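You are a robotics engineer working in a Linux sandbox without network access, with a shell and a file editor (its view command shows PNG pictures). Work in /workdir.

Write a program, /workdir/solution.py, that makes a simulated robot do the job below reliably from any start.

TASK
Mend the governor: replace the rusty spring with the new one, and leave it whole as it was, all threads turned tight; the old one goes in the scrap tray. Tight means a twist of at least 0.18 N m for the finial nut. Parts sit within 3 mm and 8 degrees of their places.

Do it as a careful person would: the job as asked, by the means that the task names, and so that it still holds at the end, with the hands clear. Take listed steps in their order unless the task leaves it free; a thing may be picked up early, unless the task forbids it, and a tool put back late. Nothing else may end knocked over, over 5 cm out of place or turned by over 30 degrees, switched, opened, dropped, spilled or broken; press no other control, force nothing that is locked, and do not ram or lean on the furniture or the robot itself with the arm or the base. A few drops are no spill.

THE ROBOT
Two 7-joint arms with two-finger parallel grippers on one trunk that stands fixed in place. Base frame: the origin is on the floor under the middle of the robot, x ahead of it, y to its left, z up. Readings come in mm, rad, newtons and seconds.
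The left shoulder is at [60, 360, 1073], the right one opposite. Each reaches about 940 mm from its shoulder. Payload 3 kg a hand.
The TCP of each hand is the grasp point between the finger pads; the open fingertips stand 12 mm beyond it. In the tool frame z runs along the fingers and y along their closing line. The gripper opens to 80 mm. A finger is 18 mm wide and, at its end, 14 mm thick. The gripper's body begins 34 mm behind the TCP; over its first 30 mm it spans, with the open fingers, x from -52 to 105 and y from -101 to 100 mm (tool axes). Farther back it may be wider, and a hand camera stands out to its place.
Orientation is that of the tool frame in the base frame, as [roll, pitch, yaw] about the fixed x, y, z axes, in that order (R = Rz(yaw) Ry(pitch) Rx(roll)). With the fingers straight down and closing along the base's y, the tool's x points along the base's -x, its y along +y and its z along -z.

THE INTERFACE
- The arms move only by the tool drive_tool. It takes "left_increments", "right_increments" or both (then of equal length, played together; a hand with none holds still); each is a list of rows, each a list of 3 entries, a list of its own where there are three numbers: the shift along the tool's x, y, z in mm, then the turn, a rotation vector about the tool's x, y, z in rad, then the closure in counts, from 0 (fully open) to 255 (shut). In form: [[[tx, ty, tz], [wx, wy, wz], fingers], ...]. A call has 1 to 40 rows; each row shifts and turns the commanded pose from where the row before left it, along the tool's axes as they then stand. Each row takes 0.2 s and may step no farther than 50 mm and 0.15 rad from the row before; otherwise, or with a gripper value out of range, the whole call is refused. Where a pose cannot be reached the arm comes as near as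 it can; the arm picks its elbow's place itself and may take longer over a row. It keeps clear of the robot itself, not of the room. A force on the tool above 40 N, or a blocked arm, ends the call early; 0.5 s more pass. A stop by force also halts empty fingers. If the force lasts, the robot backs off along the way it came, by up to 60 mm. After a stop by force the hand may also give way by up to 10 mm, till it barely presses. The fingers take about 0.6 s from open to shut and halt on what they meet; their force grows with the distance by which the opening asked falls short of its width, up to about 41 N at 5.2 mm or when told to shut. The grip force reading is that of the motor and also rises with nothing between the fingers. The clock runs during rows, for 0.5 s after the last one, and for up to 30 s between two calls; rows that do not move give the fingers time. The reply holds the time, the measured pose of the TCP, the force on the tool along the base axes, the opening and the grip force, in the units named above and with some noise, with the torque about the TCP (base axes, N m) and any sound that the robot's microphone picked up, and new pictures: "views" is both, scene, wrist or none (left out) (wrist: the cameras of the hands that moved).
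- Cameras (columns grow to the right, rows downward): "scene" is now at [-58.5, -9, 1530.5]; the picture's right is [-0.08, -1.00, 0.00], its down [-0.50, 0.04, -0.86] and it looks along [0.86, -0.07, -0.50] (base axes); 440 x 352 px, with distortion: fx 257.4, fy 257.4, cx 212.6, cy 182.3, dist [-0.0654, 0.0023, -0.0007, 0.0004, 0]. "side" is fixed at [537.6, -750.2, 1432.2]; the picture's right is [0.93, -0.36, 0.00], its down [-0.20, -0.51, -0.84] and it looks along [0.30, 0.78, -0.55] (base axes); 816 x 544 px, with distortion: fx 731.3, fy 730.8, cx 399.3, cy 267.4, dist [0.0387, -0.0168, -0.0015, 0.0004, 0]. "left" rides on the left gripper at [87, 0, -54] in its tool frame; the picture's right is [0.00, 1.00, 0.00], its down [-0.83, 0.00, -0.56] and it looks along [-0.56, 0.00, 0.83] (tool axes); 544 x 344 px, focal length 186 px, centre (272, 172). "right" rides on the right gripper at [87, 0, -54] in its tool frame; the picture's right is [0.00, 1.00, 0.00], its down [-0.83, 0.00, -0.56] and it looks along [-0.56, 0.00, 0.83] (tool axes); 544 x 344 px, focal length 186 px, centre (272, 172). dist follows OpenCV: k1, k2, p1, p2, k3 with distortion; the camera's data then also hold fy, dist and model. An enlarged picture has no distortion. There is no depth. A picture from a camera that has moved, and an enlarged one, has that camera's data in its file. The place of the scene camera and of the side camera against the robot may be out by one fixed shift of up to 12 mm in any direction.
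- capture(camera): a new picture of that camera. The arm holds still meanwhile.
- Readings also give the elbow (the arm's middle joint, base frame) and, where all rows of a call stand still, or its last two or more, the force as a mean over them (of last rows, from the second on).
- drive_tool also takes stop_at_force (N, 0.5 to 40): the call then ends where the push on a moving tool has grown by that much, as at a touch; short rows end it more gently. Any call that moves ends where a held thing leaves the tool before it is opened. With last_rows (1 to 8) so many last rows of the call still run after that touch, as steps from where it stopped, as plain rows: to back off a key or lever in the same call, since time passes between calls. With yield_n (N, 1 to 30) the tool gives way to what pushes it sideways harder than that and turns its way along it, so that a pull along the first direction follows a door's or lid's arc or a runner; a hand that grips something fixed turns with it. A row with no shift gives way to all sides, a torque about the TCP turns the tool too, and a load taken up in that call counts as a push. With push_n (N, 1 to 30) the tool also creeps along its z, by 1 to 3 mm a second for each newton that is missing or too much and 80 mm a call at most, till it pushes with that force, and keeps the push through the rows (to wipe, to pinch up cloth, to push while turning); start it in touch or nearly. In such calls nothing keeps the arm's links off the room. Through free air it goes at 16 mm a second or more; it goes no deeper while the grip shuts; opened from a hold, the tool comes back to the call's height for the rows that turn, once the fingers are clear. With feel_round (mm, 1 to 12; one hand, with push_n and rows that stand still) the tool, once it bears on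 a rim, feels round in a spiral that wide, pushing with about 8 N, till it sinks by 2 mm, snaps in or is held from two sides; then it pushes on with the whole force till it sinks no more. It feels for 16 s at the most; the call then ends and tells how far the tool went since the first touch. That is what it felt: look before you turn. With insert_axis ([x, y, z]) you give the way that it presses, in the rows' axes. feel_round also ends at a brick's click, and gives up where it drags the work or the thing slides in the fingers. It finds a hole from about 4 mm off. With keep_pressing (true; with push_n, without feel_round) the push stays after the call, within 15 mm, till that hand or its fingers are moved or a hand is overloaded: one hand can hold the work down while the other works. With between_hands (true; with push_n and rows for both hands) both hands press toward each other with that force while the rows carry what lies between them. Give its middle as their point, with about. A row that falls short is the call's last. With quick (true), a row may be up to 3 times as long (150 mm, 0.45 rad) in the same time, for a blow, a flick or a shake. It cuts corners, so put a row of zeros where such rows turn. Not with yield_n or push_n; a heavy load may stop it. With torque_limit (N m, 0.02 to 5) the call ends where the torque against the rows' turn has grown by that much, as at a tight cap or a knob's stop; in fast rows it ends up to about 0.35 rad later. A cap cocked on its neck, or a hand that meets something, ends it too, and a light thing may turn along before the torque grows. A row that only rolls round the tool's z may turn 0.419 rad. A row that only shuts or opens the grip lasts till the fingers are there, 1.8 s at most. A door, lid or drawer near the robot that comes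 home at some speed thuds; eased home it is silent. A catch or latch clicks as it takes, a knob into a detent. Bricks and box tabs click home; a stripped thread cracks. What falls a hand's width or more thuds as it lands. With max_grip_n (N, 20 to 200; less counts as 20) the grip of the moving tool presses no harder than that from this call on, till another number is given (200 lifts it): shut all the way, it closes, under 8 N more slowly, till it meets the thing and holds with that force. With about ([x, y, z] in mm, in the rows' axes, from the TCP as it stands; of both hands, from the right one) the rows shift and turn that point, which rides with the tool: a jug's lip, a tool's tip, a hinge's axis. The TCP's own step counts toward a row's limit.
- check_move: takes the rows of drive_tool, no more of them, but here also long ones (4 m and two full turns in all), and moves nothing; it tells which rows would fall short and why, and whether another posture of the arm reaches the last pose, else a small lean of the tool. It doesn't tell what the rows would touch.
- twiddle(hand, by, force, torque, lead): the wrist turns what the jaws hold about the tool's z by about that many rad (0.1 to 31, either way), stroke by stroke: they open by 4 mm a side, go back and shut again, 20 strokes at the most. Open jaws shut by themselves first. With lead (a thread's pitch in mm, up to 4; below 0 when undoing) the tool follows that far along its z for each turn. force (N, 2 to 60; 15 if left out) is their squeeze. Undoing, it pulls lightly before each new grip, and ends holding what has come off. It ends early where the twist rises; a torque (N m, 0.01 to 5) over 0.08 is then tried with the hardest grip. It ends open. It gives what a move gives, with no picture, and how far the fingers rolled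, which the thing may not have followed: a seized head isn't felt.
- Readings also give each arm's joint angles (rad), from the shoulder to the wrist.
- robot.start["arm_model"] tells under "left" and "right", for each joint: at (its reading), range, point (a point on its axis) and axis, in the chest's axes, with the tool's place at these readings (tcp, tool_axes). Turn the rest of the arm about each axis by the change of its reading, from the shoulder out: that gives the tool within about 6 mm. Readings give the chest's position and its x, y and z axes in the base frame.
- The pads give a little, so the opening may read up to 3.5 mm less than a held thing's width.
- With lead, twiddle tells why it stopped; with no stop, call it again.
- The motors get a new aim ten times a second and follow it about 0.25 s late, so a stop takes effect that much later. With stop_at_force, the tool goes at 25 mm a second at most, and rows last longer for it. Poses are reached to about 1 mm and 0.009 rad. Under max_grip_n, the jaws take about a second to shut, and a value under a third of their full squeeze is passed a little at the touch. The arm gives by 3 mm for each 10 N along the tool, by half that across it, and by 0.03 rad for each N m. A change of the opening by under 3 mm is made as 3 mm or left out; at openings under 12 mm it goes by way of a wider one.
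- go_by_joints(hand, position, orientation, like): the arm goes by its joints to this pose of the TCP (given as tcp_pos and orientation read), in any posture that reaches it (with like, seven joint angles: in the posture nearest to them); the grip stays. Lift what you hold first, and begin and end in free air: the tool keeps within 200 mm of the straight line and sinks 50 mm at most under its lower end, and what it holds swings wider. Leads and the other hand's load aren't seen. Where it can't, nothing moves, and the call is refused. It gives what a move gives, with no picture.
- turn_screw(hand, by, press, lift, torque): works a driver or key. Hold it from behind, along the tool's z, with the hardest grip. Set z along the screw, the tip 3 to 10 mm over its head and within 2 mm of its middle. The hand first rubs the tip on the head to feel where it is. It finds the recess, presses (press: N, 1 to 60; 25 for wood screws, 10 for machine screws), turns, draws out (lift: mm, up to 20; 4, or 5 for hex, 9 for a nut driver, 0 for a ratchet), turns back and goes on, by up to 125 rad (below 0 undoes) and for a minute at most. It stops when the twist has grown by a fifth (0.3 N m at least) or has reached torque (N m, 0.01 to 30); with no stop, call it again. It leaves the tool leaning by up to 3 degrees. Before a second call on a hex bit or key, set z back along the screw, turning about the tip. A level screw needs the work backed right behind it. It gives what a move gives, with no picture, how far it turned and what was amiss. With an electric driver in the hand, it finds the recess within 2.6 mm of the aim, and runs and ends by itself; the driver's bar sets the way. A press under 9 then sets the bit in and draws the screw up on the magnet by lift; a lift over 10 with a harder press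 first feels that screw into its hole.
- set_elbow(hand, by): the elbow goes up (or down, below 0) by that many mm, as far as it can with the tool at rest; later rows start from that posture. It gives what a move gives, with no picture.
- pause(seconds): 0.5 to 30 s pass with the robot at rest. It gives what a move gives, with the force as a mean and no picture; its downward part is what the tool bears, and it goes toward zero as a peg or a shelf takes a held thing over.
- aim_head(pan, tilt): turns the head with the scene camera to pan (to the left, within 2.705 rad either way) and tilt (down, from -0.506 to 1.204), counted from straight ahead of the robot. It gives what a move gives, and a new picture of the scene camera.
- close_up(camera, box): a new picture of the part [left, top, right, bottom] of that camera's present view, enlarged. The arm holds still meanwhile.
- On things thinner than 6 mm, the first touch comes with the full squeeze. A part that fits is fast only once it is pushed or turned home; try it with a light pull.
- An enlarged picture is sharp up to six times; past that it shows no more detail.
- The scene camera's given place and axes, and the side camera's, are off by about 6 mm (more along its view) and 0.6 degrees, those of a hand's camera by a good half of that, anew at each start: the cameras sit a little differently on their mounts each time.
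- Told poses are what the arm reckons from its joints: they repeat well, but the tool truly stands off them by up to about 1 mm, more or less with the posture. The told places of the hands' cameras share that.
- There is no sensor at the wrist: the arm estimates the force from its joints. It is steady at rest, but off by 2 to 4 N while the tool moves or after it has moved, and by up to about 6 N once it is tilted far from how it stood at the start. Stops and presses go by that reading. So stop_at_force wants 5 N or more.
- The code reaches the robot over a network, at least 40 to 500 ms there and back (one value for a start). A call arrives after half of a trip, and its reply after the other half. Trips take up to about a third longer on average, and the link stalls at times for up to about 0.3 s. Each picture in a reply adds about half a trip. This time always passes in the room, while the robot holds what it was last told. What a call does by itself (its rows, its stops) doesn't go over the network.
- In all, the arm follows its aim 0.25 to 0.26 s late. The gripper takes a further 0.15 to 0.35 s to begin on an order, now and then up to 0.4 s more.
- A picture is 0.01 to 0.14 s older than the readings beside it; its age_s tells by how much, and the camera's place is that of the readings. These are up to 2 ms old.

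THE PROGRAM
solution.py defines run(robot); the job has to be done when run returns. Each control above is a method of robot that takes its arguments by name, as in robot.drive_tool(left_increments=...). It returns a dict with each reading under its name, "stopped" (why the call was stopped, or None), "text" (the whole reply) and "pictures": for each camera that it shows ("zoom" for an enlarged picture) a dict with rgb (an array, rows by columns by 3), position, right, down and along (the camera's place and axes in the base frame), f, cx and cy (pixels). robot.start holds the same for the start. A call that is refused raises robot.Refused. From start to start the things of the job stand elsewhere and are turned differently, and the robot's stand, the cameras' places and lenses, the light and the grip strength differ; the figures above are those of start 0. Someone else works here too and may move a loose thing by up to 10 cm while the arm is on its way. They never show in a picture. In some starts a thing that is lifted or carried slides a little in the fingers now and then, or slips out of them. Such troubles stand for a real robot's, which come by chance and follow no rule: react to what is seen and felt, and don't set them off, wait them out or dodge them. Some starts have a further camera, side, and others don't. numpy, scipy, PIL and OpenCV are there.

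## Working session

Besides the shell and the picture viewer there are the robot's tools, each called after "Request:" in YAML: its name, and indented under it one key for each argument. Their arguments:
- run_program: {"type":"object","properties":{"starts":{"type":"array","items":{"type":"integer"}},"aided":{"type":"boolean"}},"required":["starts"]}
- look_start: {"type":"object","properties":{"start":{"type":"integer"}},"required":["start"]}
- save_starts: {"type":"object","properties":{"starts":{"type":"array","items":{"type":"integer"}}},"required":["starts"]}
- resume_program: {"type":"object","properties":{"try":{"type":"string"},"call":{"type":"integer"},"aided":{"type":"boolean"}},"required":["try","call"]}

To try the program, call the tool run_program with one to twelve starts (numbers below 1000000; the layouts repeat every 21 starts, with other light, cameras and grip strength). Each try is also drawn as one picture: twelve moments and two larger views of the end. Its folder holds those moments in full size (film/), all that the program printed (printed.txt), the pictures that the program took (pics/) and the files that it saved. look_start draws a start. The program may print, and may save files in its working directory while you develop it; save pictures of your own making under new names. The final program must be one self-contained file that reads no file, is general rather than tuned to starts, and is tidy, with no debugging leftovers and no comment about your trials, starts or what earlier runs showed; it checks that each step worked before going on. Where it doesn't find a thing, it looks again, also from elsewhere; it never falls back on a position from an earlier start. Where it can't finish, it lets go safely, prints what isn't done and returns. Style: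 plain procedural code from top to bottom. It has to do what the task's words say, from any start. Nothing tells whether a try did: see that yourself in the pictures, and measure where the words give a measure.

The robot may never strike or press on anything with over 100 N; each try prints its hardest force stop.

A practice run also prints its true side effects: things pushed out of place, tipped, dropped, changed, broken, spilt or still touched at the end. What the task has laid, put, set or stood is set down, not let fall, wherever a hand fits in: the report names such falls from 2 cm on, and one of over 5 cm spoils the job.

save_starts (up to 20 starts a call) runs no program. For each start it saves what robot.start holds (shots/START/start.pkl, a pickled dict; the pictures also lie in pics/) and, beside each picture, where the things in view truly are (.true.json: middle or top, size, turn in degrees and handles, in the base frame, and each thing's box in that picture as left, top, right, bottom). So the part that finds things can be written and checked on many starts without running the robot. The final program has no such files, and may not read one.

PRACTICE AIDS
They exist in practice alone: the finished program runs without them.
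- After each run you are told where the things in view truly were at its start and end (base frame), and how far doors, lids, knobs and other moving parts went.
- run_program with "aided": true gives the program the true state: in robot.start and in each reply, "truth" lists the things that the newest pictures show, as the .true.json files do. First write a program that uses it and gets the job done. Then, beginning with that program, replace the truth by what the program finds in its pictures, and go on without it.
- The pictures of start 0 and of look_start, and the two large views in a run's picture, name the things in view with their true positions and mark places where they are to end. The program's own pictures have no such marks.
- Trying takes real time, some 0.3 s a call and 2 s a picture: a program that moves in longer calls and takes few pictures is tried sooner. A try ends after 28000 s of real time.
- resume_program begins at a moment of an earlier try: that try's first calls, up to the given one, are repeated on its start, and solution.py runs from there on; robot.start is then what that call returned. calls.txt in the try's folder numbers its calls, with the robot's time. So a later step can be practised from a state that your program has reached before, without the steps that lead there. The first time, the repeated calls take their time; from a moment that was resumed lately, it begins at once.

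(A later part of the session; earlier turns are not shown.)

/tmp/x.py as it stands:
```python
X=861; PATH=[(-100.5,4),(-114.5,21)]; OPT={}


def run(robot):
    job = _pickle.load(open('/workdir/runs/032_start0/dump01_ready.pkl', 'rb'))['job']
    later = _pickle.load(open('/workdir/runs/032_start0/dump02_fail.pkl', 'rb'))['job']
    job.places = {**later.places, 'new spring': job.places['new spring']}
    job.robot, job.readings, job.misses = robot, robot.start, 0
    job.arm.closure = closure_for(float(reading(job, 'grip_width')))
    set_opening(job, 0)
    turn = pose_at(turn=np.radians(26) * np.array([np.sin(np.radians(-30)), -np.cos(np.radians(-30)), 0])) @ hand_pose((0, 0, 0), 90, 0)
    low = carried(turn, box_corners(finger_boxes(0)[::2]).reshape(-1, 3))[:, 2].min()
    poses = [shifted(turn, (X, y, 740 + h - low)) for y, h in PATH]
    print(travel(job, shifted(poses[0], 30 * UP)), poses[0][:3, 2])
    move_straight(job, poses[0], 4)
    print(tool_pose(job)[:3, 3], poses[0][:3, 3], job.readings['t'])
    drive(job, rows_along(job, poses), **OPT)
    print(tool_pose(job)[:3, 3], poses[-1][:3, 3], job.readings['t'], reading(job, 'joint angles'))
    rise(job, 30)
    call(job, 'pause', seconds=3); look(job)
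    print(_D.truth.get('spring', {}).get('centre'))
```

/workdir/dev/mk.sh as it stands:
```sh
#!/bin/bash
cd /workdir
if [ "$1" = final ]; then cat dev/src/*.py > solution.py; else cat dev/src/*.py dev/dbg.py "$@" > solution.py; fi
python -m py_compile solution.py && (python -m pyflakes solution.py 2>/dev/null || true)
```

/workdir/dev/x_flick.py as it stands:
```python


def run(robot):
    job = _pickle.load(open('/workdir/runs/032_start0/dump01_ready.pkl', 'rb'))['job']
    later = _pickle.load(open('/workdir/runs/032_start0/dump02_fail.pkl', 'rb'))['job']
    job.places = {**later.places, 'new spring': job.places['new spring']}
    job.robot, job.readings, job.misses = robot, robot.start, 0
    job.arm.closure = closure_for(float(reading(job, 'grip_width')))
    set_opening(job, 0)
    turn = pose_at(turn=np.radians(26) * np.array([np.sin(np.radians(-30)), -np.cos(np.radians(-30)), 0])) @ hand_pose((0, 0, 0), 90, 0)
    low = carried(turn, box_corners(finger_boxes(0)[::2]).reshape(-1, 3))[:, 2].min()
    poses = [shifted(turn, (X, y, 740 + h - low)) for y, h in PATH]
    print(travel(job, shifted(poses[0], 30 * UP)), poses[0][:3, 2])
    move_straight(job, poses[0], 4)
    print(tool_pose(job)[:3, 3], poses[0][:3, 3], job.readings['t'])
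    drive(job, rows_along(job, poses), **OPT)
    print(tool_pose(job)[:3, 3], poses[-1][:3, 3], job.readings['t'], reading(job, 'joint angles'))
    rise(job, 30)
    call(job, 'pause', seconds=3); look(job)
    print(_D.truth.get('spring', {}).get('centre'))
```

Request:
resume_program:
  try: "032_start0"
  call: 156
  aided: true

```text
start 0: the program ran to its end; ended at 615 s after 11 calls; force stops 0; side effects: none; picture: runs/039_start0/film.png
truly, at the start (base frame, mm): spring middle [866.0, -128.0, 751.0], turned -88.0 degrees; governor sleeve middle [800.0, -155.0, 850.0], turned -90.0 degrees; three-ball governor head middle [805.0, -155.0, 886.0], turned -90.0 degrees; finial nut middle [800.0, -155.0, 925.0], turned -90.0 degrees; rusty spring middle [800.0, -155.0, 826.0], turned -90.0 degrees; scrap tray top [735.0, -5.0, 744.0], turned -90.0 degrees; pressure gauge middle [650.0, 114.0, 749.0], turned -82.0 degrees; brown card box right front ear middle [680.0, 202.0, 741.0], turned to -0.0 degrees (shut 90.0, open 0.0); brown card box inner wall middle [633.0, 315.0, 741.0], turned to 0.0 degrees (shut 90.0, open 0.0)
truly, at the end (base frame, mm): spring middle [869.0, -175.0, 751.0], turned -87.0 degrees; governor sleeve middle [638.0, -245.0, 750.0], turned -110.0 degrees; three-ball governor head middle [672.0, -149.0, 766.0], turned -80.0 degrees; finial nut middle [710.0, -235.0, 753.0], turned -151.0 degrees; rusty spring middle [730.0, -12.0, 758.0], turned -138.0 degrees; scrap tray top [735.0, -5.0, 744.0], turned -90.0 degrees; scrap tray middle [735.0, -5.0, 752.0], turned -90.0 degrees; leaflet middle [1067.0, -163.0, 873.0], turned -89.0 degrees; peg board middle [765.0, -310.0, 750.0], turned -90.0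 degrees; red handwheel middle [825.0, 110.0, 749.0], turned -90.0 degrees; bronze injector middle [904.0, 114.0, 749.0], turned -78.0 degrees; steam whistle middle [741.0, 114.0, 749.0], turned -100.0 degrees; pressure gauge middle [650.0, 114.0, 749.0], turned -82.0 degrees; brown card box right back ear middle [858.0, 202.0, 741.0], turned to 0.0 degrees (shut 90.0, open 0.0); brown card box right side middle [770.0, 202.0, 741.0], turned to 0.0 degrees (shut 90.0, open 0.0); brown card box right lid wing middle [944.0, 212.0, 741.0], turned to 0.0 degrees (shut 90.0, open 0.0)
truly, parts that move: brown card box right front ear turns from 90 (shut) to 0 (open) degrees: -0 at the start, -0 to -0 on the way, -0 at the end; brown card box inner wall turns from 90 (shut) to 0 (open) degrees: 0 at the start, 0 to 0 on the way, 0 at the end; brown card box right side turns from 90 (shut) to 0 (open) degrees: 0 at the start, 0 to 0 on the way, 0 at the end; brown card box right back ear turns from 90 (shut) to 0 (open) degrees: 0 at the start, 0 to 0 on the way, 0 at the end; brown card box wall top turns from 90 (shut) to 0 (open) degrees: -0 at the start, -0 to -0 on the way, -0 at the end; brown card box front wall turns from 90 (shut) to 0 (open) degrees: -0 at the start, -0 to -0 on the way, -0 at the end; brown card box right lid wing turns from 90 (shut) to 0 (open) degrees: 0 at the start, 0 to 0 on the way, 0 at the end
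True [ 0.4 -0.2 -0.9]
[ 860.5 -103.4  759.7] [ 861.  -103.5  760.1] 608.2
[ 860.3 -117.4  775.8] [ 861.  -117.5  777.1] 609.3 [ 0.6  1.3 -0.5  0.9  0.1  0.7  2. ]
[869.0, -175.0, 751.0]
```

```bash
cd /workdir; (echo "X=861; PATH=[(-100.5,4),(-114.5,21)]; OPT={}"; cat dev/x_flick.py) > /tmp/x.py; dev/mk.sh /tmp/x.py
```

```text
(no output)
```

Request:
resume_program:
  try: "032_start0"
  call: 156
  aided: true

```text
start 0: the program ran to its end; ended at 616 s after 11 calls; force stops 0; side effects: none; picture: runs/040_start0/film.png
truly, at the start (base frame, mm): spring middle [866.0, -128.0, 751.0], turned -88.0 degrees; governor sleeve middle [800.0, -155.0, 850.0], turned -90.0 degrees; three-ball governor head middle [805.0, -155.0, 886.0], turned -90.0 degrees; finial nut middle [800.0, -155.0, 925.0], turned -90.0 degrees; rusty spring middle [800.0, -155.0, 826.0], turned -90.0 degrees; scrap tray top [735.0, -5.0, 744.0], turned -90.0 degrees; pressure gauge middle [650.0, 114.0, 749.0], turned -82.0 degrees; brown card box right front ear middle [680.0, 202.0, 741.0], turned to -0.0 degrees (shut 90.0, open 0.0); brown card box inner wall middle [633.0, 315.0, 741.0], turned to 0.0 degrees (shut 90.0, open 0.0)
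truly, at the end (base frame, mm): spring middle [871.0, -186.0, 751.0], turned -86.0 degrees; governor sleeve middle [638.0, -245.0, 750.0], turned -110.0 degrees; three-ball governor head middle [672.0, -149.0, 766.0], turned -80.0 degrees; finial nut middle [710.0, -235.0, 753.0], turned -151.0 degrees; rusty spring middle [730.0, -12.0, 758.0], turned -138.0 degrees; scrap tray top [735.0, -5.0, 744.0], turned -90.0 degrees; scrap tray middle [735.0, -5.0, 752.0], turned -90.0 degrees; leaflet middle [1067.0, -163.0, 873.0], turned -89.0 degrees; peg board middle [765.0, -310.0, 750.0], turned -90.0 degrees; red handwheel middle [825.0, 110.0, 749.0], turned -90.0 degrees; bronze injector middle [904.0, 114.0, 749.0], turned -78.0 degrees; steam whistle middle [741.0, 114.0, 749.0], turned -100.0 degrees; pressure gauge middle [650.0, 114.0, 749.0], turned -82.0 degrees; brown card box right back ear middle [858.0, 202.0, 741.0], turned to 0.0 degrees (shut 90.0, open 0.0); brown card box right side middle [770.0, 202.0, 741.0], turned to 0.0 degrees (shut 90.0, open 0.0); brown card box right lid wing middle [944.0, 212.0, 741.0], turned to 0.0 degrees (shut 90.0, open 0.0)
truly, parts that move: brown card box right front ear turns from 90 (shut) to 0 (open) degrees: -0 at the start, -0 to -0 on the way, -0 at the end; brown card box inner wall turns from 90 (shut) to 0 (open) degrees: 0 at the start, 0 to 0 on the way, 0 at the end; brown card box right side turns from 90 (shut) to 0 (open) degrees: 0 at the start, 0 to 0 on the way, 0 at the end; brown card box right back ear turns from 90 (shut) to 0 (open) degrees: 0 at the start, 0 to 0 on the way, 0 at the end; brown card box wall top turns from 90 (shut) to 0 (open) degrees: -0 at the start, -0 to -0 on the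 way, -0 at the end; brown card box right lid wing turns from 90 (shut) to 0 (open) degrees: 0 at the start, 0 to 0 on the way, 0 at the end
True [ 0.4 -0.2 -0.9]
[ 861.1 -101.   761.9] [ 861.  -100.5  762.1] 608.4
[ 860.5 -114.6  778.1] [ 861.  -114.5  779.1] 609.5 [ 0.6  1.3 -0.5  0.9  0.1  0.7  2. ]
[871.0, -186.0, 751.0]
```

```bash
cd /workdir; ls dev dev/src; wc -l dev/src/*.py; cat dev/mk.sh; cat dev/src/10_head.py dev/src/20_geom.py dev/src/30_arm.py dev/src/35_model.py
```

```text
dev:
col.py
dbg.py
drops.py
fake.py
grid.py
ik0.py
last.sh
lib0.py
list.py
mk.sh
mont.py
off.py
s1.py
show.sh
src
src_v0
src_v1
src_v2
t1.py
t10.py
t11.py
t2.py
t3.py
t4.py
t5.py
t6.py
t7.py
t8.py
t9.py
t_bare.py
t_coarse.py
t_dim.py
t_dims.py
t_dump.py
t_fits.py
t_gov.py
t_hand.py
t_inhand.py
t_l0.py
t_lost.py
t_lost2.py
t_lying.py
t_map.py
t_one.py
t_opt.py
t_opt2.py
t_ortho.py
t_plan.py
t_push.py
t_push2.py
t_push3.py
t_push4.py
t_push5.py
t_rough.py
t_s0.py
t_search.py
t_search2.py
t_search3.py
t_sunk.py
tile.py
vis.py
x_flick.py

dev/src:
10_head.py
20_geom.py
30_arm.py
35_model.py
40_vision.py
42_fit.py
44_map.py
50_motion.py
55_look.py
60_steps.py
   43 dev/src/10_head.py
   53 dev/src/20_geom.py
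  121 dev/src/30_arm.py
  104 dev/src/35_model.py
   63 dev/src/40_vision.py
  158 dev/src/42_fit.py
  108 dev/src/44_map.py
  181 dev/src/50_motion.py
  188 dev/src/55_look.py
  470 dev/src/60_steps.py
 1489 total
#!/bin/bash
cd /workdir
if [ "$1" = final ]; then cat dev/src/*.py > solution.py; else cat dev/src/*.py dev/dbg.py "$@" > solution.py; fi
python -m py_compile solution.py && (python -m pyflakes solution.py 2>/dev/null || true)
"""Mends the governor: the rusty spring comes out, the new one goes in, the nut is turned tight.

Lengths are in mm, forces in N. A pose is a 4x4 matrix in the base frame. A part's own frame
has its origin in the middle of its foot and z along its bore.
"""
from itertools import chain, islice, product
from types import SimpleNamespace

import cv2
import numpy as np
from scipy import ndimage
from scipy.spatial import cKDTree
from scipy.spatial.transform import Rotation

UP = np.array([0.0, 0.0, 1.0])

# The things of the job. seat: the height of the foot over the bench when assembled; radius: where
# the fingers take it; period: the turn after which it looks the same; rests: the tilts at which it
# can lie; lean: the tilt from which it still drops back on its foot; grips: the hand's tilt against
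# the bore, the height taken, and how far the hand stays back.
SPRING = dict(seat=72, length=27, radius=10.8, period=0, rests=(0, 90), lean=14,
              grips=[(50, 25, 0), (57, 25, 0), (80, 18, 7), (70, 19, 7), (90, 18, 7), (60, 19, 7), (50, 19, 7),
                     (0, 25, 0), (12, 25, 0), (22, 25, 0), (35, 25, 0)])
THINGS = {
    "rusty spring": SimpleNamespace(colour="copper", **SPRING),
    "new spring": SimpleNamespace(colour="blue", **SPRING),
    "sleeve": SimpleNamespace(colour="copper", seat=100, length=20, radius=12.8, period=0, rests=(0, 90), lean=30,
                              grips=[(48, 20, 0), (80, 11, 5), (65, 12, 5), (48, 13, 6), (90, 10, 5), (0, 18, 0),
                                     (25, 18, 0)]),
    "head": SimpleNamespace(colour="brass", seat=120, length=52, radius=12.0, period=120, rests=(0, 60, 111), lean=14,
                            grips=[(0, 53, 0), (25, 51, 0), (50, 49, 2), (70, 48, 5), (80, 47, 5), (90, 47, 5)]),
    "nut": SimpleNamespace(colour="brass", seat=172, length=26, radius=13.5, period=0, rests=(0, 90, 132), lean=44,
                           grips=[(0, 14, 0), (20, 12, 3), (42, 8, 7), (65, 6, 5), (80, 6, 5), (90, 6, 5),
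                                  (110, 6, 5), (132, 6, 5)]),
    "tray": SimpleNamespace(colour="red", length=23, radius=65.0, period=180, rests=(0,)),
}
SPINDLE_TIP = 182       # over the bench
PITCH, THREAD = 1.25, 7   # of the nut's thread, and how far the nut goes down it
TWIST = 0.25            # N m
HOVER = 45              # the hand stands back by this much for its last look at a part
WIDE = 44               # the opening for a rough pinch
SURE = 0.6              # so much of a model's outline has to be seen for the thing to count as found
HUES = {"brass": (30, 52), "copper": (12, 31), "warm": (14, 52), "red": (-14, 12), "blue": (200, 232)}


# ---------------------------------------------------------------- geometry

def pose_at(place=(0, 0, 0), turn=(0, 0, 0)):
    pose = np.eye(4)
    pose[:3, :3] = Rotation.from_rotvec(turn).as_matrix()
    pose[:3, 3] = place
    return pose


def carried(pose, points):
    """The points of a thing that stands at this pose."""
    return points @ pose[:3, :3].T + pose[:3, 3]


def shifted(pose, shift):
    moved = pose.copy()
    moved[:3, 3] += shift
    return moved


def hand_pose(place, heading, tilt):
    """The tool with its camera toward the heading and its fingers leaning that way (degrees)."""
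    turned = pose_at(place, UP * np.radians(heading))
    return turned @ pose_at(turn=(0, -np.radians(tilt), 0)) @ pose_at(turn=(np.pi, 0, 0))


def leaning(axis):
    """The shortest turn that takes the vertical to this axis."""
    normal = np.cross(UP, axis)
    return normal / (np.linalg.norm(normal) + 1e-12) * np.arctan2(np.linalg.norm(normal), axis[2])


def tilt_of(pose):
    return np.degrees(np.arccos(np.clip(pose[2, 2], -1, 1)))


def bearing(vectors):
    return np.arctan2(vectors[..., 1], vectors[..., 0])


def wrapped(angle, period=2 * np.pi):
    return (angle + period / 2) % period - period / 2


def ring(radius, height, count=24):
    angles = np.arange(count) * 2 * np.pi / count
    return np.column_stack([radius * np.cos(angles), radius * np.sin(angles), np.full(count, height)])


def lattice(*axes):
    return np.stack(np.meshgrid(*axes, indexing="ij"), axis=-1).astype(float)


# ---------------------------------------------------------------- the arm, and what it could hit

# The hand without its fingers, as boxes in the tool frame: lowest corner, highest corner.
HAND_BOXES = np.array([
    [[-21, -102, -45], [21, 102, -35]],
    [[-24, -102, -65], [24, 102, -45]],
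    [[-28, -102, -90], [28, 102, -65]],
    [[-32, -102, -120], [32, 102, -90]],
    [[-52, -18, -84], [0, 18, -48]],
    [[29, -8, -100], [58, 8, -78]],
    [[58, -8, -90], [83, 8, -70]],
    [[77, -13, -72], [90, 13, -59]],
    [[85, -13, -85], [101, 13, -53]],
    [[98, -13, -77], [111, 13, -64]],
], float)
CORNERS = np.array(list(product((0, 1), repeat=3)))


def finger_boxes(opening):
    half = opening / 2
    boxes = np.array([[[-9, half, -8], [9, half + 14, 12]], [[-11, half, -34], [11, half + 24, -8]]])
    return np.concatenate([boxes, np.sort(boxes * [1, -1, 1], axis=1)])


def box_corners(boxes):
    return boxes[:, CORNERS, [0, 1, 2]]


def arm_model(start, hand):
    """The joints' axes and the tool at the start readings, in the base frame."""
    model = start["arm_model"][hand]
    chest = pose_at(start["chest position"])
    chest[:3, :3] = np.transpose(start["chest axes"])
    tool = pose_at(model["tcp"])
    tool[:3, :3] = np.transpose(model["tool_axes"])
    axes = np.array(model["axis"]) @ chest[:3, :3].T
    return SimpleNamespace(at=np.array(model["at"]), limits=np.array(model["range"]), tool=chest @ tool, closure=0,
                           points=carried(chest, np.array(model["point"])),
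                           axes=axes / np.linalg.norm(axes, axis=1, keepdims=True))


def arm_chain(arm, joints):
    """Tool poses, joint places and joint axes for rows of joint angles."""
    moved = np.tile(np.eye(4), (len(joints), 1, 1))
    points, axes = [], []
    for point, axis, angle in zip(arm.points, arm.axes, (joints - arm.at).T):
        points.append(moved[:, :3, :3] @ point + moved[:, :3, 3])
        axes.append(moved[:, :3, :3] @ axis)
        step = np.tile(np.eye(4), (len(joints), 1, 1))
        step[:, :3, :3] = Rotation.from_rotvec(np.outer(angle, axis)).as_matrix()
        step[:, :3, 3] = point - step[:, :3, :3] @ point
        moved = moved @ step
    return moved @ arm.tool, np.stack(points, 1), np.stack(axes, 1)


def postures(arm, poses, joints, rounds=30, easing=0.7):
    """Joint angles for tool poses, found from the given ones, and how much room they leave (rad)."""
    middle, half = arm.limits.mean(1), np.ptp(arm.limits, axis=1) / 2
    for turn in range(rounds):
        tools, points, axes = arm_chain(arm, joints)
        twist = Rotation.from_matrix(poses[:, :3, :3] @ tools[:, :3, :3].transpose(0, 2, 1)).as_rotvec()
        error = np.hstack([(poses[:, :3, 3] - tools[:, :3, 3]) / 300, twist])
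        rates = np.dstack([np.cross(axes, tools[:, None, :3, 3] - points) / 300, axes])
        inverse = rates @ np.linalg.inv(rates.transpose(0, 2, 1) @ rates + 1e-3 * np.eye(6))
        ease = -0.3 * ((joints - middle) / half) ** 9 - 0.1 * joints * [0, 0, 1, 0, 0, 0, 0]
        ease *= turn < easing * rounds
        step = ease + np.einsum("nij,nj->ni", inverse, error - np.einsum("nij,ni->nj", rates, ease))
        step *= np.minimum(1, 0.4 / (np.abs(step).max(1, keepdims=True) + 1e-9))
        joints = np.clip(joints + step, *arm.limits.T)
    room = (half - np.abs(joints - middle)) - [0, 0, 0, 0.45, 0, 0, 0]
    return joints, np.where(np.linalg.norm(error, axis=1) < 0.005, room.min(1), -1.0)


def natural_postures(arm, poses):
    """The same with the elbow up: the start posture, swung toward each pose and rolled to it."""
    swing = bearing(poses[:, :3, 3] - arm.points[0]) - bearing(arm.tool[:3, 3] - arm.points[0])
    roll = np.array([spin_of(pose) for pose in poses]) - spin_of(arm.tool) - swing
    joints = np.tile(arm.at, (len(poses), 1))
    joints[:, 0] += swing * np.sign(arm.axes[0, 2])
    middle = arm.limits[6].mean()
    joints[:, 6] = middle + wrapped(joints[:, 6] + roll * np.sign(arm.axes[6, 2]) - middle)
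    return postures(arm, poses, joints)


def spin_of(pose):
    """The heading that the tool's x would have with the fingers brought straight down."""
    x_axis = Rotation.from_rotvec(-leaning(-pose[:3, 2])).apply(pose[:3, 0])
    return bearing(x_axis)


def box_gap(boxes, balls):
    outside = np.maximum(boxes[:, None, 0] - balls[:, :3], balls[:, :3] - boxes[:, None, 1])
    return (np.linalg.norm(np.maximum(outside, 0), axis=2) - balls[:, 3]).min(initial=99.0)


def rod_gap(start, end, radius, balls):
    along = np.clip((balls[:, :3] - start) @ (end - start) / ((end - start) @ (end - start)), 0, 1)
    distance = np.linalg.norm(balls[:, :3] - start - np.outer(along, end - start), axis=1)
    return (distance - balls[:, 3]).min(initial=199.0) - radius


def clearances(job, pose, joints, opening, solids):
    """How far fingers, hand and forearm stay beyond their safety margins; below 0 is too near."""
    def near(balls):
        local = np.column_stack([carried(np.linalg.inv(pose), balls[:, :3]), balls[:, 3]])
        return local[(np.abs(local[:, :3] - [30, 0, -55]) < [125, 145, 110]).all(1)]

    def over_bench(boxes):
        return carried(pose, box_corners(boxes))[..., 2].min() - job.bench

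    fingers, things = finger_boxes(opening), near(solids)
    _, (points,), (axes,) = arm_chain(job.arm, joints[None])
    wrist, flange = points[5], carried(pose, np.array([[0, 0, -130.0], [0, 0, -240.0]]))
    rods = [(flange[0], flange[1], 47), (points[6], wrist, 50), (wrist, points[3], 62),
            (wrist - 80 * axes[5], wrist + 80 * axes[5], 50)]
    return np.array([box_gap(fingers, things) - 1.5, 10 * (over_bench(fingers) - 1),
                     box_gap(HAND_BOXES, things) - 3, box_gap(HAND_BOXES, near(job.clutter)) - 3,
                     over_bench(HAND_BOXES) - 6, min(rod_gap(*rod, solids) for rod in rods) - 3,
                     min(min(rod[0][2], rod[1][2]) - rod[2] for rod in rods) - job.bench - 20])


# ---------------------------------------------------------------- the things on the bench

BALL_CENTRES = ring(28.0, 20.0, 3) * [-1, 1, 1]      # of the head, whose x axis points between two balls
BALL_RADIUS = 9.1
BOLTS = lattice([-39, 39], [-29, 29], [11]).reshape(-1, 3)
TRAY = np.array([50.5, 65.2, 23.0])                  # half width, half length, height


def drum(radius, bottom, top):
    return np.vstack([ring(radius, bottom, 48), ring(radius, top, 48)])


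def globe(centre, radius):
    return centre + np.vstack([ring(radius * np.cos(a), radius * np.sin(a)) for a in np.linspace(-1.45, 1.45, 13)])


def shape_of(name):
    """The convex pieces that have the thing's colour, and its other pieces."""
    if name == "tray":
        corners = lattice([-1, 1], [-1, 1], [0]).reshape(-1, 1, 3)
        rims = [corners * (TRAY - 9) + ring(radius, height) for radius, height in ((8, 0), (9, TRAY[2]))]
        return [np.reshape(rims, (-1, 3))], []
    if name == "head":
        hubs = [drum(13, 0, 6), drum(7, 6, 40), drum(12, 40, 52)]
        return [globe(centre, BALL_RADIUS) for centre in BALL_CENTRES], hubs
    if name == "nut":
        return [drum(13.3, 0, 12), np.vstack([ring(3, 16), ring(5.1, 20), ring(0.8, 26)])], [drum(8, 12, 14)]
    return [drum(THINGS[name].radius, 0, THINGS[name].length)], []


def middle_of(name, pose):
    return carried(pose, UP * THINGS[name].length / 2)


def lowest_of(name, pose):
    return carried(pose, np.vstack(sum(shape_of(name), [])))[:, 2].min()


def resting(name, spot, heading, tilt):
    """The pose of a thing that rests on the spot, tilted toward the heading (degrees)."""
    pose = pose_at(turn=UP * np.radians(heading)) @ pose_at(turn=(0, np.radians(tilt), 0))
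    return shifted(pose, spot - [*middle_of(name, pose)[:2], lowest_of(name, pose)])


def seat_of(job, name):
    """The part's pose in the whole governor."""
    return job.stand @ pose_at(UP * THINGS[name].seat, UP * np.radians(30))


def alike(name, pose):
    """The poses in which the part would take up the same room, its bore pointing the same way."""
    return [pose @ pose_at(turn=UP * np.radians(angle)) for angle in range(0, 360, THINGS[name].period or 10)]


def on_spindle(job, pose):
    return np.linalg.norm((pose - job.stand)[:2, 3]) < 8 and pose[2, 3] > job.bench + 60


def balls_at(points, radius):
    points = np.reshape(points, (-1, 3))
    return np.column_stack([points, np.full(len(points), radius)])


def solid_of(name, pose):
    if name == "tray":
        grid = lattice(np.linspace(-1, 1, 15), np.linspace(-1, 1, 19), [1]) * (TRAY - [3, 3, 1])
        return balls_at(carried(pose, np.vstack([*grid[[0, -1], :, 0], *grid[:, [0, -1], 0]])), 3.0)
    part = THINGS[name]
    heights = np.arange(4, 14 if name == "nut" else part.length, 6.0)
    rim = np.vstack([ring(part.radius - 4, height, 8) for height in heights])
    balls = [balls_at(carried(pose, rim), 4.0), balls_at(carried(pose, UP * (part.length - 5)), 5.0)]
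    if name == "head":
        balls.append(balls_at(carried(pose, BALL_CENTRES), BALL_RADIUS))
    return np.vstack(balls)


def stand_solid(stand):
    """Base plate, bolts, pedestal, gear, pulley and spindle; the stand's x points at the pulley."""
    pulley = np.vstack([ring(13, reach, 10)[:, [2, 0, 1]] + 53 * UP for reach in (48, 55)])
    pedestal = np.vstack([ring(*level, 14) for level in ((17, 9), (14, 26), (13, 36), (13, 46), (12, 67))])
    shapes = [(lattice(np.linspace(-44, 44, 15), np.linspace(-34, 34, 12), [4]), 4), (pedestal, 5),
              (BOLTS - 2 * UP, 6), (lattice([20, 32], [0], [40, 53]), 10), (pulley, 6),
              (lattice([0], [0], np.arange(72, SPINDLE_TIP - 3, 3)), 4)]
    return np.vstack([balls_at(carried(stand, points), radius) for points, radius in shapes])


def solids(job, *without):
    """All that is known to stand on the bench, as rows of x, y, z and radius."""
    loose = [solid_of(name, pose) for name, pose in job.places.items() if name not in without]
    return np.vstack([job.tall, stand_solid(job.stand), *loose])


def known_pieces(job):
    """Convex pieces that cover the governor's column and the parts whose places are known."""
    pieces = [carried(job.stand, drum(19, 8, 72)), carried(job.stand, drum(4, 72, SPINDLE_TIP))]
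    for name, pose in job.places.items():
        pieces += [carried(pose, piece) for piece in sum(shape_of(name), []) if name != "tray"]
    return pieces


def gap_between(balls, others):
    return (np.linalg.norm(balls[:, None, :3] - others[:, :3], axis=2) - balls[:, 3:] - others[:, 3]).min(initial=99.0)
```

```bash
cd /workdir; cat dev/src/60_steps.py
```

```text
# ---------------------------------------------------------------- choosing grips and places

def grip_of(tilt, height, back):
    """The hand's pose in the part's frame."""
    return hand_pose(UP * height, 0, tilt) @ pose_at(-back * UP)


def grips_of(name):
    """The part's grips, first with the hand's camera on top, then with the hand turned over."""
    return [grip_of(*numbers) @ pose_at(turn=roll * UP) for roll, numbers in product((0, np.pi), THINGS[name].grips)]


def opening_for(name):
    return 2 * THINGS[name].radius + 15


def rise_from(job, pose):
    """How far a part has to go straight up from this pose to be free."""
    return job.bench + SPINDLE_TIP + 14 - pose[2, 3] if on_spindle(job, pose) else 30.0


def holds(job, name, poses, grip):
    """Those of the part's poses in which the hand can have it by this grip, the roomiest first."""
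    gone = [other for other, pose in job.places.items()
            if on_spindle(job, pose) and THINGS[other].seat >= THINGS[name].seat]
    hands = [shifted(pose @ grip, max(job.bench - lowest_of(name, pose), 0) * UP) for pose in poses]
    return [poses[i] for i in ranked(job, hands, opening_for(name), solids(job, name, *gone), rise_from(job, poses[0]))]


def seats(job, name, grip):
    """The poses in which this grip lets the working hand seat the part; the nut is turned from above."""
    if job.hand != job.main or (name == "nut" and grip[2, 2] > -0.99):
        return []
    return holds(job, name, alike(name, seat_of(job, name)), grip)


def grasps(job, name, place, grips):
    """Yields the part's pose at this place with one of the grips that takes it there."""
    poses = alike(name, place)
    if THINGS[name].rests == (0, 90) and tilt_of(place) > 60:
        poses += alike(name, place @ pose_at(UP * THINGS[name].length, (np.pi, 0, 0)))
    for grip in grips:
        for pose in holds(job, name, poses, grip)[:9:3]:
            yield pose, grip


def true_grasps(job, name):
    """Yields the grasps for the part where it is, those first with which it can be seated."""
    others = []
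    for pose, grip in grasps(job, name, job.places[name], grips_of(name)):
        if seats(job, name, grip):
            yield pose, grip
        elif not on_spindle(job, pose):
            others.append((pose, grip))
    yield from others


def hands_at(point, opening):
    """Hand poses at the point with every heading, upright and leaning every way, and their fingertips' corners."""
    leans = np.vstack([(0, 0, 0)] + [ring(np.radians(lean), 0, 36) for lean in (8, 14, 20, 26, 32, 38, 44)])
    hands = np.array([pose_at(point, lean) for lean in leans])[:, None] @ [
        hand_pose((0, 0, 0), heading, 0) for heading in range(0, 360, 15)]
    hands = hands.reshape(-1, 4, 4)
    corners = box_corners(finger_boxes(opening)[::2]).reshape(-1, 3)
    return hands, corners @ hands[:, :3, :3].transpose(0, 2, 1) + point


def rough_grasps(job, name):
    """Yields pinches from any side, the head by its highest ball; they serve only to move the part."""
    place = job.places[name]
    cores = carried(place, BALL_CENTRES if name == "head" else shape_of(name)[0][0].mean(0)[None])
    hands, tips = hands_at(cores[cores[:, 2].argmax()], WIDE)
    back = np.maximum((tips[..., 2].min(1) - lowest_of(name, place) - 2.5) / hands[:, 2, 2], 0)
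    usable = (back < 10) & (np.abs(hands[:, 2, 1]) < 0.45) & (not on_spindle(job, place))
    for aside in (0, 5, -5) if usable.any() else ():
        near = [hand @ pose_at((aside, 0, -distance)) for hand, distance in zip(hands[usable], back[usable])]
        for i in ranked(job, near, WIDE, solids(job, name), 30, -back[usable] / 8)[:15:3]:
            yield place, np.linalg.inv(place) @ near[i]


def shifts_to_room(job, name):
    """Free ways for the part over the bench, first those after which it can be taken.

    A lying part goes only along its axis or across it.
    """
    place, things = job.places[name], solids(job, name)
    solid, middle = solid_of(name, place), middle_of(name, place)
    ways = carried(pose_at(turn=UP * bearing(place[:3, 2])), ring(1, 0, 4 if tilt_of(place) > 60 else 12))
    cells, rated = bench_cells(job), []
    for length, forward in product((90, 55, 30, 15), ways):
        shift = length * forward
        gaps = [gap_between(solid + [*forward * part, 0], things) for part in np.arange(length, 10, -10)]
        bare = job.bare.ravel()[np.linalg.norm(cells - middle - shift, axis=2).argmin()]
        if min(gaps) > -1 and (bare > 25 or length < 40):
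            there = SimpleNamespace(**{**vars(job), "places": {**job.places, name: shifted(place, shift)}})
            taken = next(chain(true_grasps(there, name), rough_grasps(there, name)), None) is not None
            rated.append((100 * taken + min(gaps[0], 40) + 15 * forward @ toward_shoulder(job, middle), shift))
    return [shift for _, shift in sorted(rated, key=lambda pair: -pair[0])]


def pushes(job, name):
    """Yields the shut hand's first and last pose for a push, and the length of its rows.

    Where the hand can't follow a part that rolls, a short, brisk, rising stroke sets it rolling.
    """
    place, things = job.places[name], solids(job, name)
    solid, middle = solid_of(name, place), middle_of(name, place)
    hands, tips = hands_at(middle, 0)
    offsets = np.column_stack([-12 * hands[:, :2, 2], lowest_of(name, place) + 3 - tips[..., 2].min(1)])
    for shift in shifts_to_room(job, name):
        length = np.linalg.norm(shift)
        forward = shift / length
        behind = (solid[:, :3] @ forward - solid[:, 3]).min() - 6 - ((tips + offsets[:, None]) @ forward).max(1)
        starts = [shifted(hand, offset) for hand, offset in zip(hands, offsets + np.outer(behind, forward))]
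        strokes = [((6 + length) * forward, 6)]
        rolls = tilt_of(place) > 60 and abs(forward @ place[:3, 2]) < 0.1
        if rolls and length > 60 and np.linalg.norm(middle + 2 * shift - job.stand[:3, 3]) < 210:
            strokes += [(run * (forward + 0.75 * UP), 50) for run in (19, 17, 15)]
        for stroke, stride in strokes:
            for i in ranked(job, [shifted(start, stroke) for start in starts], 0, things, 30)[:20]:
                end = shifted(starts[i], stroke)
                if all(ranked(job, [pose], 0, things, 30) for pose in way(starts[i], end, 15)):
                    yield starts[i], end, stride
                    break


def parking_spots(job, name):
    """Bare spots near the governor, the best first: they leave room for the head and round the new spring."""
    cells, bare = bench_cells(job)[::4, ::4].reshape(-1, 3), job.bare[::4, ::4].ravel()
    size = 38 if name == "head" else 14
    distance = np.linalg.norm(cells - job.stand[:3, 3], axis=1)
    usable = (bare > size + 4) & (distance > 75) & (distance < 200)
    cells, bare, distance = cells[usable], bare[usable] - size, distance[usable]
    taken, wanted = solids(job, name), [job.tall]
    if name == "nut" and on_spindle(job, job.places.get("head", job.stand)):
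        wanted += [balls_at(spot + 20 * UP, 45) for spot in parking_spots(job, "head")[:1]]
    if not on_spindle(job, job.places.get("new spring", seat_of(job, "new spring"))):
        room = lattice([-20, 20], np.arange(-90, 91, 30), [-60, -110, -160, -210])
        wanted += [balls_at(carried(pose @ grip, room), 25)
                   for pose, grip in islice(true_grasps(job, "new spring"), 1)]
    free, spare = (np.array([gap_between(balls_at(cell + 20 * UP, size), balls) for cell in cells])
                   for balls in (taken, np.vstack(wanted)))
    reach = np.linalg.norm((cells - job.arms[job.main].points[0])[:, :2], axis=1)
    merit = (np.minimum(bare, 30) + np.minimum(free, 45) + 2 * np.minimum(spare, 20)
             - 0.1 * distance - 0.3 * np.maximum(np.abs(reach - 600) - 80, 0))
    return [cells[i] for i in np.argsort(-merit) if free[i] > 8]


def leavings(job, name, spot, tilt):
    """The poses in which the held part can be let down on the spot, tilted away from the hand."""
    grip = np.linalg.inv(job.in_hand)
    hanging = [resting(name, spot + 4 * UP, heading, np.copysign(tilt, grip[0, 2])) for heading in range(0, 360, 10)]
    return [shifted(pose, -4 * UP) for pose in holds(job, name, hanging, grip)[:4:3]]


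def parking_poses(job, name):
    """Yields poses in which to leave the held part, as upright as can be.

    First come those from which it can be seated, then those from which it can be set more upright.
    """
    hand, part, spots = job.hand, THINGS[name], parking_spots(job, name)
    tilts = [tilt_of(held_pose(job))] if job.rough else [0, part.lean / 2, part.lean, *part.rests[1:]]
    take_arm(job, job.main)
    seating = [grip for grip in grips_of(name) if seats(job, name, grip)]
    take_arm(job, hand)
    for aim, tilt, spot in product(("seat", "right", None), tilts, spots[:40:2] + spots[40:200:8]):
        grips = seating if aim == "seat" else [grip_of(*numbers) for numbers in part.grips if numbers[0] < tilt + 5]
        for pose in leavings(job, name, spot, tilt):
            settled = pose if tilt > part.lean else resting(name, spot, np.degrees(bearing(pose[:3, 0])), 0)
            take_arm(job, job.main)
            useful = aim is None or next(grasps(job, name, settled, grips), None)
            take_arm(job, hand)
            if useful:
                yield pose


def tray_poses(job, name):
    """Yields poses in the middle of the tray, the part leaning no more than the hand needs."""
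    for tilt in (14, 30, 50, 90):
        yield from leavings(job, name, job.places["tray"][:3, 3] + 4 * UP, tilt)


# ---------------------------------------------------------------- handling the parts

def held_pose(job):
    return tool_pose(job) @ job.in_hand


def holding(job):
    """Tells whether the part is still between the fingers; if it is gone, they open."""
    if job.held:
        width = reading(job, "grip_width")
        if not (12 < width < WIDE - 4 if job.rough else abs(width - 2 * THINGS[job.held].radius) < 4):
            print(f"The {job.held} is not in the fingers.")
            job.held, job.lost_over_spindle = None, np.linalg.norm((held_pose(job) - job.stand)[:2, 3]) < 40
            set_opening(job, WIDE if job.rough else 40)
    return job.held is not None


def rise(job, height, **options):
    return move_straight(job, shifted(tool_pose(job), height * UP), **options)


def hover_for(job, hand):
    """Where the hand waits before and after this pose: back along its fingers or, for lack of room, above it."""
    back = hand @ pose_at(-HOVER * UP)
    return back if ranked(job, [back], float(reading(job, "grip_width")), solids(job), 1) else shifted(hand, HOVER * UP)


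def back_off(job):
    move_straight(job, hover_for(job, tool_pose(job)), 12)


def let_go(job):
    """Opens and backs off. A part that was let go leaning has to be found anew, any other is looked at."""
    name, pose, job.held = job.held, held_pose(job), None
    set_opening(job, opening_for(name))
    back_off(job)
    job.lost_over_spindle = on_spindle(job, pose)
    if tilt_of(pose) < 6 and not job.rough:
        job.places[name] = pose
        confirm(job, name)


def turn_nut(job, sense, **options):
    """Turns the nut down (1) or up (-1) in strokes, the hand keeping level with it, and ends holding it."""
    height, turned = held_pose(job)[2, 3] - job.bench, 0.0
    for _ in range(8):
        reply = call(job, "twiddle", hand=job.hand, by=sense * 12.5, force=22, lead=sense * PITCH, **options)
        if reading(job, "grip_width") < 2 * THINGS["nut"].radius + 3:
            break
        job.arm.closure = closure_for(opening_for("nut"))
        turned += reply["fingers rolled"]
        foot = np.clip(height - turned * PITCH / (2 * np.pi), THINGS["nut"].seat, THINGS["nut"].seat + THREAD)
        grip = grip_of(*THINGS["nut"].grips[0])
        move_straight(job, pose_at(job.stand[:3, 3] + foot * UP, UP * spin_of(tool_pose(job))) @ grip, 5)
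        job.in_hand = np.linalg.inv(grip)
        if reply["stopped"] or abs(turned) > 60:
            break
    set_opening(job, 0)


def nudge(job, name):
    """Pushes a part that no hand can take toward more room."""
    for _ in able_arms(job, pushes, name) if not on_spindle(job, job.places[name]) else ():
        set_opening(job, 0)
        for start, end, stride in islice(pushes(job, name), 6):
            if travel(job, shifted(start, 30 * UP), start):
                if not move_straight(job, start, 4, stop_at_force=8):
                    move_straight(job, end, stride)
                move_straight(job, shifted(tool_pose(job), 30 * UP + 0.1 * (start - end)[:3, 3]))
                del job.places[name]
                job.lost_over_spindle = False
                return
    raise RuntimeError(f"neither hand finds a way to the {name}")


def approach(job, name):
    """Brings a hand to hover before the part and returns the grip; after misses it passes over the best."""
    for job.rough, ways, opening in ((False, true_grasps, opening_for(name)), (True, rough_grasps, WIDE)):
        for _ in able_arms(job, ways, name):
            if job.hand == job.helper and not learn_eye(job, name):
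                return None
            set_opening(job, opening)
            choices = islice(ways(job, name), 15)
            for pose, grip in chain(list(islice(choices, job.misses + 1))[::-1], choices):
                if travel(job, hover_for(job, pose @ grip), pose @ grip):
                    job.places[name] = pose
                    return grip
    nudge(job, name)
    return None


def pick(job, name):
    """Tries to take the part and to lift it free."""
    grip = approach(job, name)
    if grip is None or not (on_spindle(job, job.places[name]) or confirm(job, name)):
        return
    move_straight(job, hover_for(job, job.places[name] @ grip))
    pose = job.places.pop(name)
    move_straight(job, pose @ grip, 6, stop_at_force=8)
    miss = (np.linalg.inv(tool_pose(job)) @ pose @ grip)[:3, 3]
    if np.linalg.norm(miss) < 4:
        set_opening(job, 0)
        job.held, job.in_hand = name, shifted(np.linalg.inv(grip), miss * [1, 0, 1])
    if not holding(job):
        job.misses, job.lost_over_spindle = job.misses + 1, on_spindle(job, pose)
        back_off(job)
        return
    if name == "nut" and on_spindle(job, pose):
        turn_nut(job, -1)
    goal = pose[2, 3] + rise_from(job, pose)
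    for _ in range(3):
        if not holding(job) or not rise(job, goal - held_pose(job)[2, 3], stride=10, stop_at_force=15):
            return
    if holding(job):
        let_go(job)


def check_grip(job):
    """Looks how the part sits between the fingers, and tells whether that is much as it was."""
    tool, pose = tool_pose(job), held_pose(job)
    views = [look(job, middle_of(job.held, pose), 20 + span_of(job.held))]
    seen, found = best_pose(job.held, views, [pose], [1.5, 0, 1.5, 0, 0.05, 0], tool[:3, :3])
    if found < SURE:
        swivels = [tool @ pose_at(turn=(0, angle, 0)) @ job.in_hand for angle in np.linspace(-0.8, 0.8, 9)]
        swivelled, better = best_pose(job.held, views, swivels, [2, 0, 2, 0, 0.15, 0], tool[:3, :3])
        if better > found + 0.08:
            seen, found = swivelled, better
    if found < SURE - 0.15:
        return True
    job.in_hand = np.linalg.inv(tool) @ seen
    return seen[:3, 2] @ pose[:3, 2] > 0.99


def carry(job, goals):
    """Brings the held part over the first of these poses that it can reach, and returns that one."""
    for goal in islice(goals, 12):
        above, grip = shifted(goal, UP * rise_from(job, goal)), np.linalg.inv(job.in_hand)
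        arrived = travel(job, above @ grip, goal @ grip)
        if not holding(job) or (arrived and not job.rough and not check_grip(job)):
            return None
        if arrived:
            move_straight(job, above @ np.linalg.inv(job.in_hand))
            return goal if holding(job) else None
    return None


def lower(job, goal):
    """Lets the held part down till it bears on something; returns how high over the goal it is then."""
    for _ in range(3):
        before = held_pose(job)[2, 3] - goal[2, 3]
        rise(job, -before - 4, stride=3, stop_at_force=6)
        after = held_pose(job)[2, 3] - goal[2, 3]
        if not holding(job) or after < 2 or before - after < 2:
            break
    return after


def set_down(job, goals):
    """Sets the held part down at one of these poses; where something is in the way, it notes that."""
    goal = carry(job, goals)
    if goal is None:
        return
    height = lower(job, goal)
    if holding(job) and height > (25 if job.rough else 8):
        job.bare = np.minimum(job.bare, np.linalg.norm((bench_cells(job) - goal[:3, 3])[..., :2], axis=2) - 20)
        rise(job, 30)
    elif holding(job):
        let_go(job)


def feel_for_hole(job):
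    down = tool_pose(job)[:3, :3].T @ -UP
    drive(job, [[[0, 0, 0], [0, 0, 0], job.arm.closure]] * 3, push_n=8, feel_round=4, insert_axis=down.tolist())


def tighten(job):
    """Screws the gripped nut down and tells whether it then stands a twist of more than is asked."""
    turn_nut(job, 1, torque=TWIST)
    twist = [[[0, 0, 0], [0, 0, 0.05], job.arm.closure]] * 12
    return holding(job) and "torque" in (drive(job, twist, torque_limit=TWIST) or "")


def put_on_spindle(job, name):
    """Lets the held part down the spindle to its seat, or the nut onto its thread and screws it down."""
    goal = carry(job, seats(job, name, np.linalg.inv(job.in_hand))[::2])
    if goal is None:
        return
    if name == "nut":
        goal = shifted(goal, UP * THREAD)
    for _ in range(5):
        height = lower(job, goal)
        if height < 1.5 or not holding(job):
            break
        feel_for_hole(job)
        if held_pose(job)[2, 3] > goal[2, 3] + height - 1:
            break
    if holding(job) and held_pose(job)[2, 3] - goal[2, 3] > (2 if name == "nut" else 8):
        rise(job, rise_from(job, held_pose(job)), stride=10, stop_at_force=15)
        return
    if holding(job) and name == "nut":
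        job.tight = tighten(job)
    if holding(job):
        let_go(job)


def put_in_tray(job, name):
    """Makes sure where the tray is, and sets the held part down in it."""
    tray = job.places["tray"]
    pose, found = best_pose("tray", two_views(job, "tray", middle_of("tray", tray), 215), [tray], [6, 6, 0, 0, 0, 0.1])
    if found > SURE:
        job.places["tray"] = pose
    else:
        job.lost_over_spindle = False
        find(job, "tray")
    if holding(job):
        set_down(job, tray_poses(job, name))


def has_arrived(job, name, target):
    pose = job.places[name]
    if target == "bench":
        return not on_spindle(job, pose)
    if target == "tray":
        local = carried(np.linalg.inv(job.places["tray"]), middle_of(name, pose))
        return (np.abs(local) < TRAY - [10, 10, 0]).all()
    error = np.linalg.inv(seat_of(job, name)) @ pose
    turned = name == "head" and abs(wrapped(np.degrees(bearing(error[:3, 0])), 120)) > 6
    return on_spindle(job, pose) and abs(error[2, 3]) < 2.5 and not turned and (name != "nut" or job.tight)


def bring(job, name, target):
    """Gets the part to the bench, the tray or the spindle. If its grip doesn't serve, it is put down and taken anew."""
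    job.misses = tries = 0
    for _ in range(20):
        if not holding(job):
            if name not in job.places:
                change_arm(job, job.main)
                find(job, name)
            if has_arrived(job, name, target):
                return
            pick(job, name)
            tries = 3 if job.rough else 0
        elif target == "tray" and tries < 3:
            put_in_tray(job, name)
            tries += 1
        elif target == "spindle" and tries < 3 and seats(job, name, np.linalg.inv(job.in_hand)):
            put_on_spindle(job, name)
            tries += 1
        else:
            set_down(job, parking_poses(job, name))
    raise RuntimeError(f"the {name} doesn't get to the {target}")


def give_up(job):
    """Sets down what the hand still holds: on a bare spot, or else right where it is."""
    if holding(job):
        set_down(job, parking_poses(job, job.held))
    if holding(job):
        lower(job, job.stand)
    if holding(job):
        let_go(job)


# ---------------------------------------------------------------- the job

def run(robot):
    hands = ("left", "right")
    job = SimpleNamespace(robot=robot, readings=robot.start,
                          arms={hand: arm_model(robot.start, hand) for hand in hands},
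                          eyes={hand: eye_of(robot.start, hand) for hand in hands},
                          stand=pose_at(), tall=np.zeros((0, 4)), clutter=np.zeros((0, 4)), places={},
                          held=None, rough=False, tight=False, lost_over_spindle=False)
    steps = [("nut", "bench"), ("head", "bench"), ("sleeve", "bench"), ("rusty spring", "tray"),
             ("new spring", "spindle"), ("sleeve", "spindle"), ("head", "spindle"), ("nut", "spindle")]
    try:
        views = find_governor(job)
        find(job, "tray", views)
        find(job, "new spring", views)
        while steps:
            bring(job, *steps[0])
            del steps[0]
        print("The governor is mended.")
    except (RuntimeError, robot.Refused) as trouble:
        print(f"Stopped: {trouble}. Not done:", ", ".join(f"{name} to the {target}" for name, target in steps))
        give_up(job)
    rest_arm(job)
```

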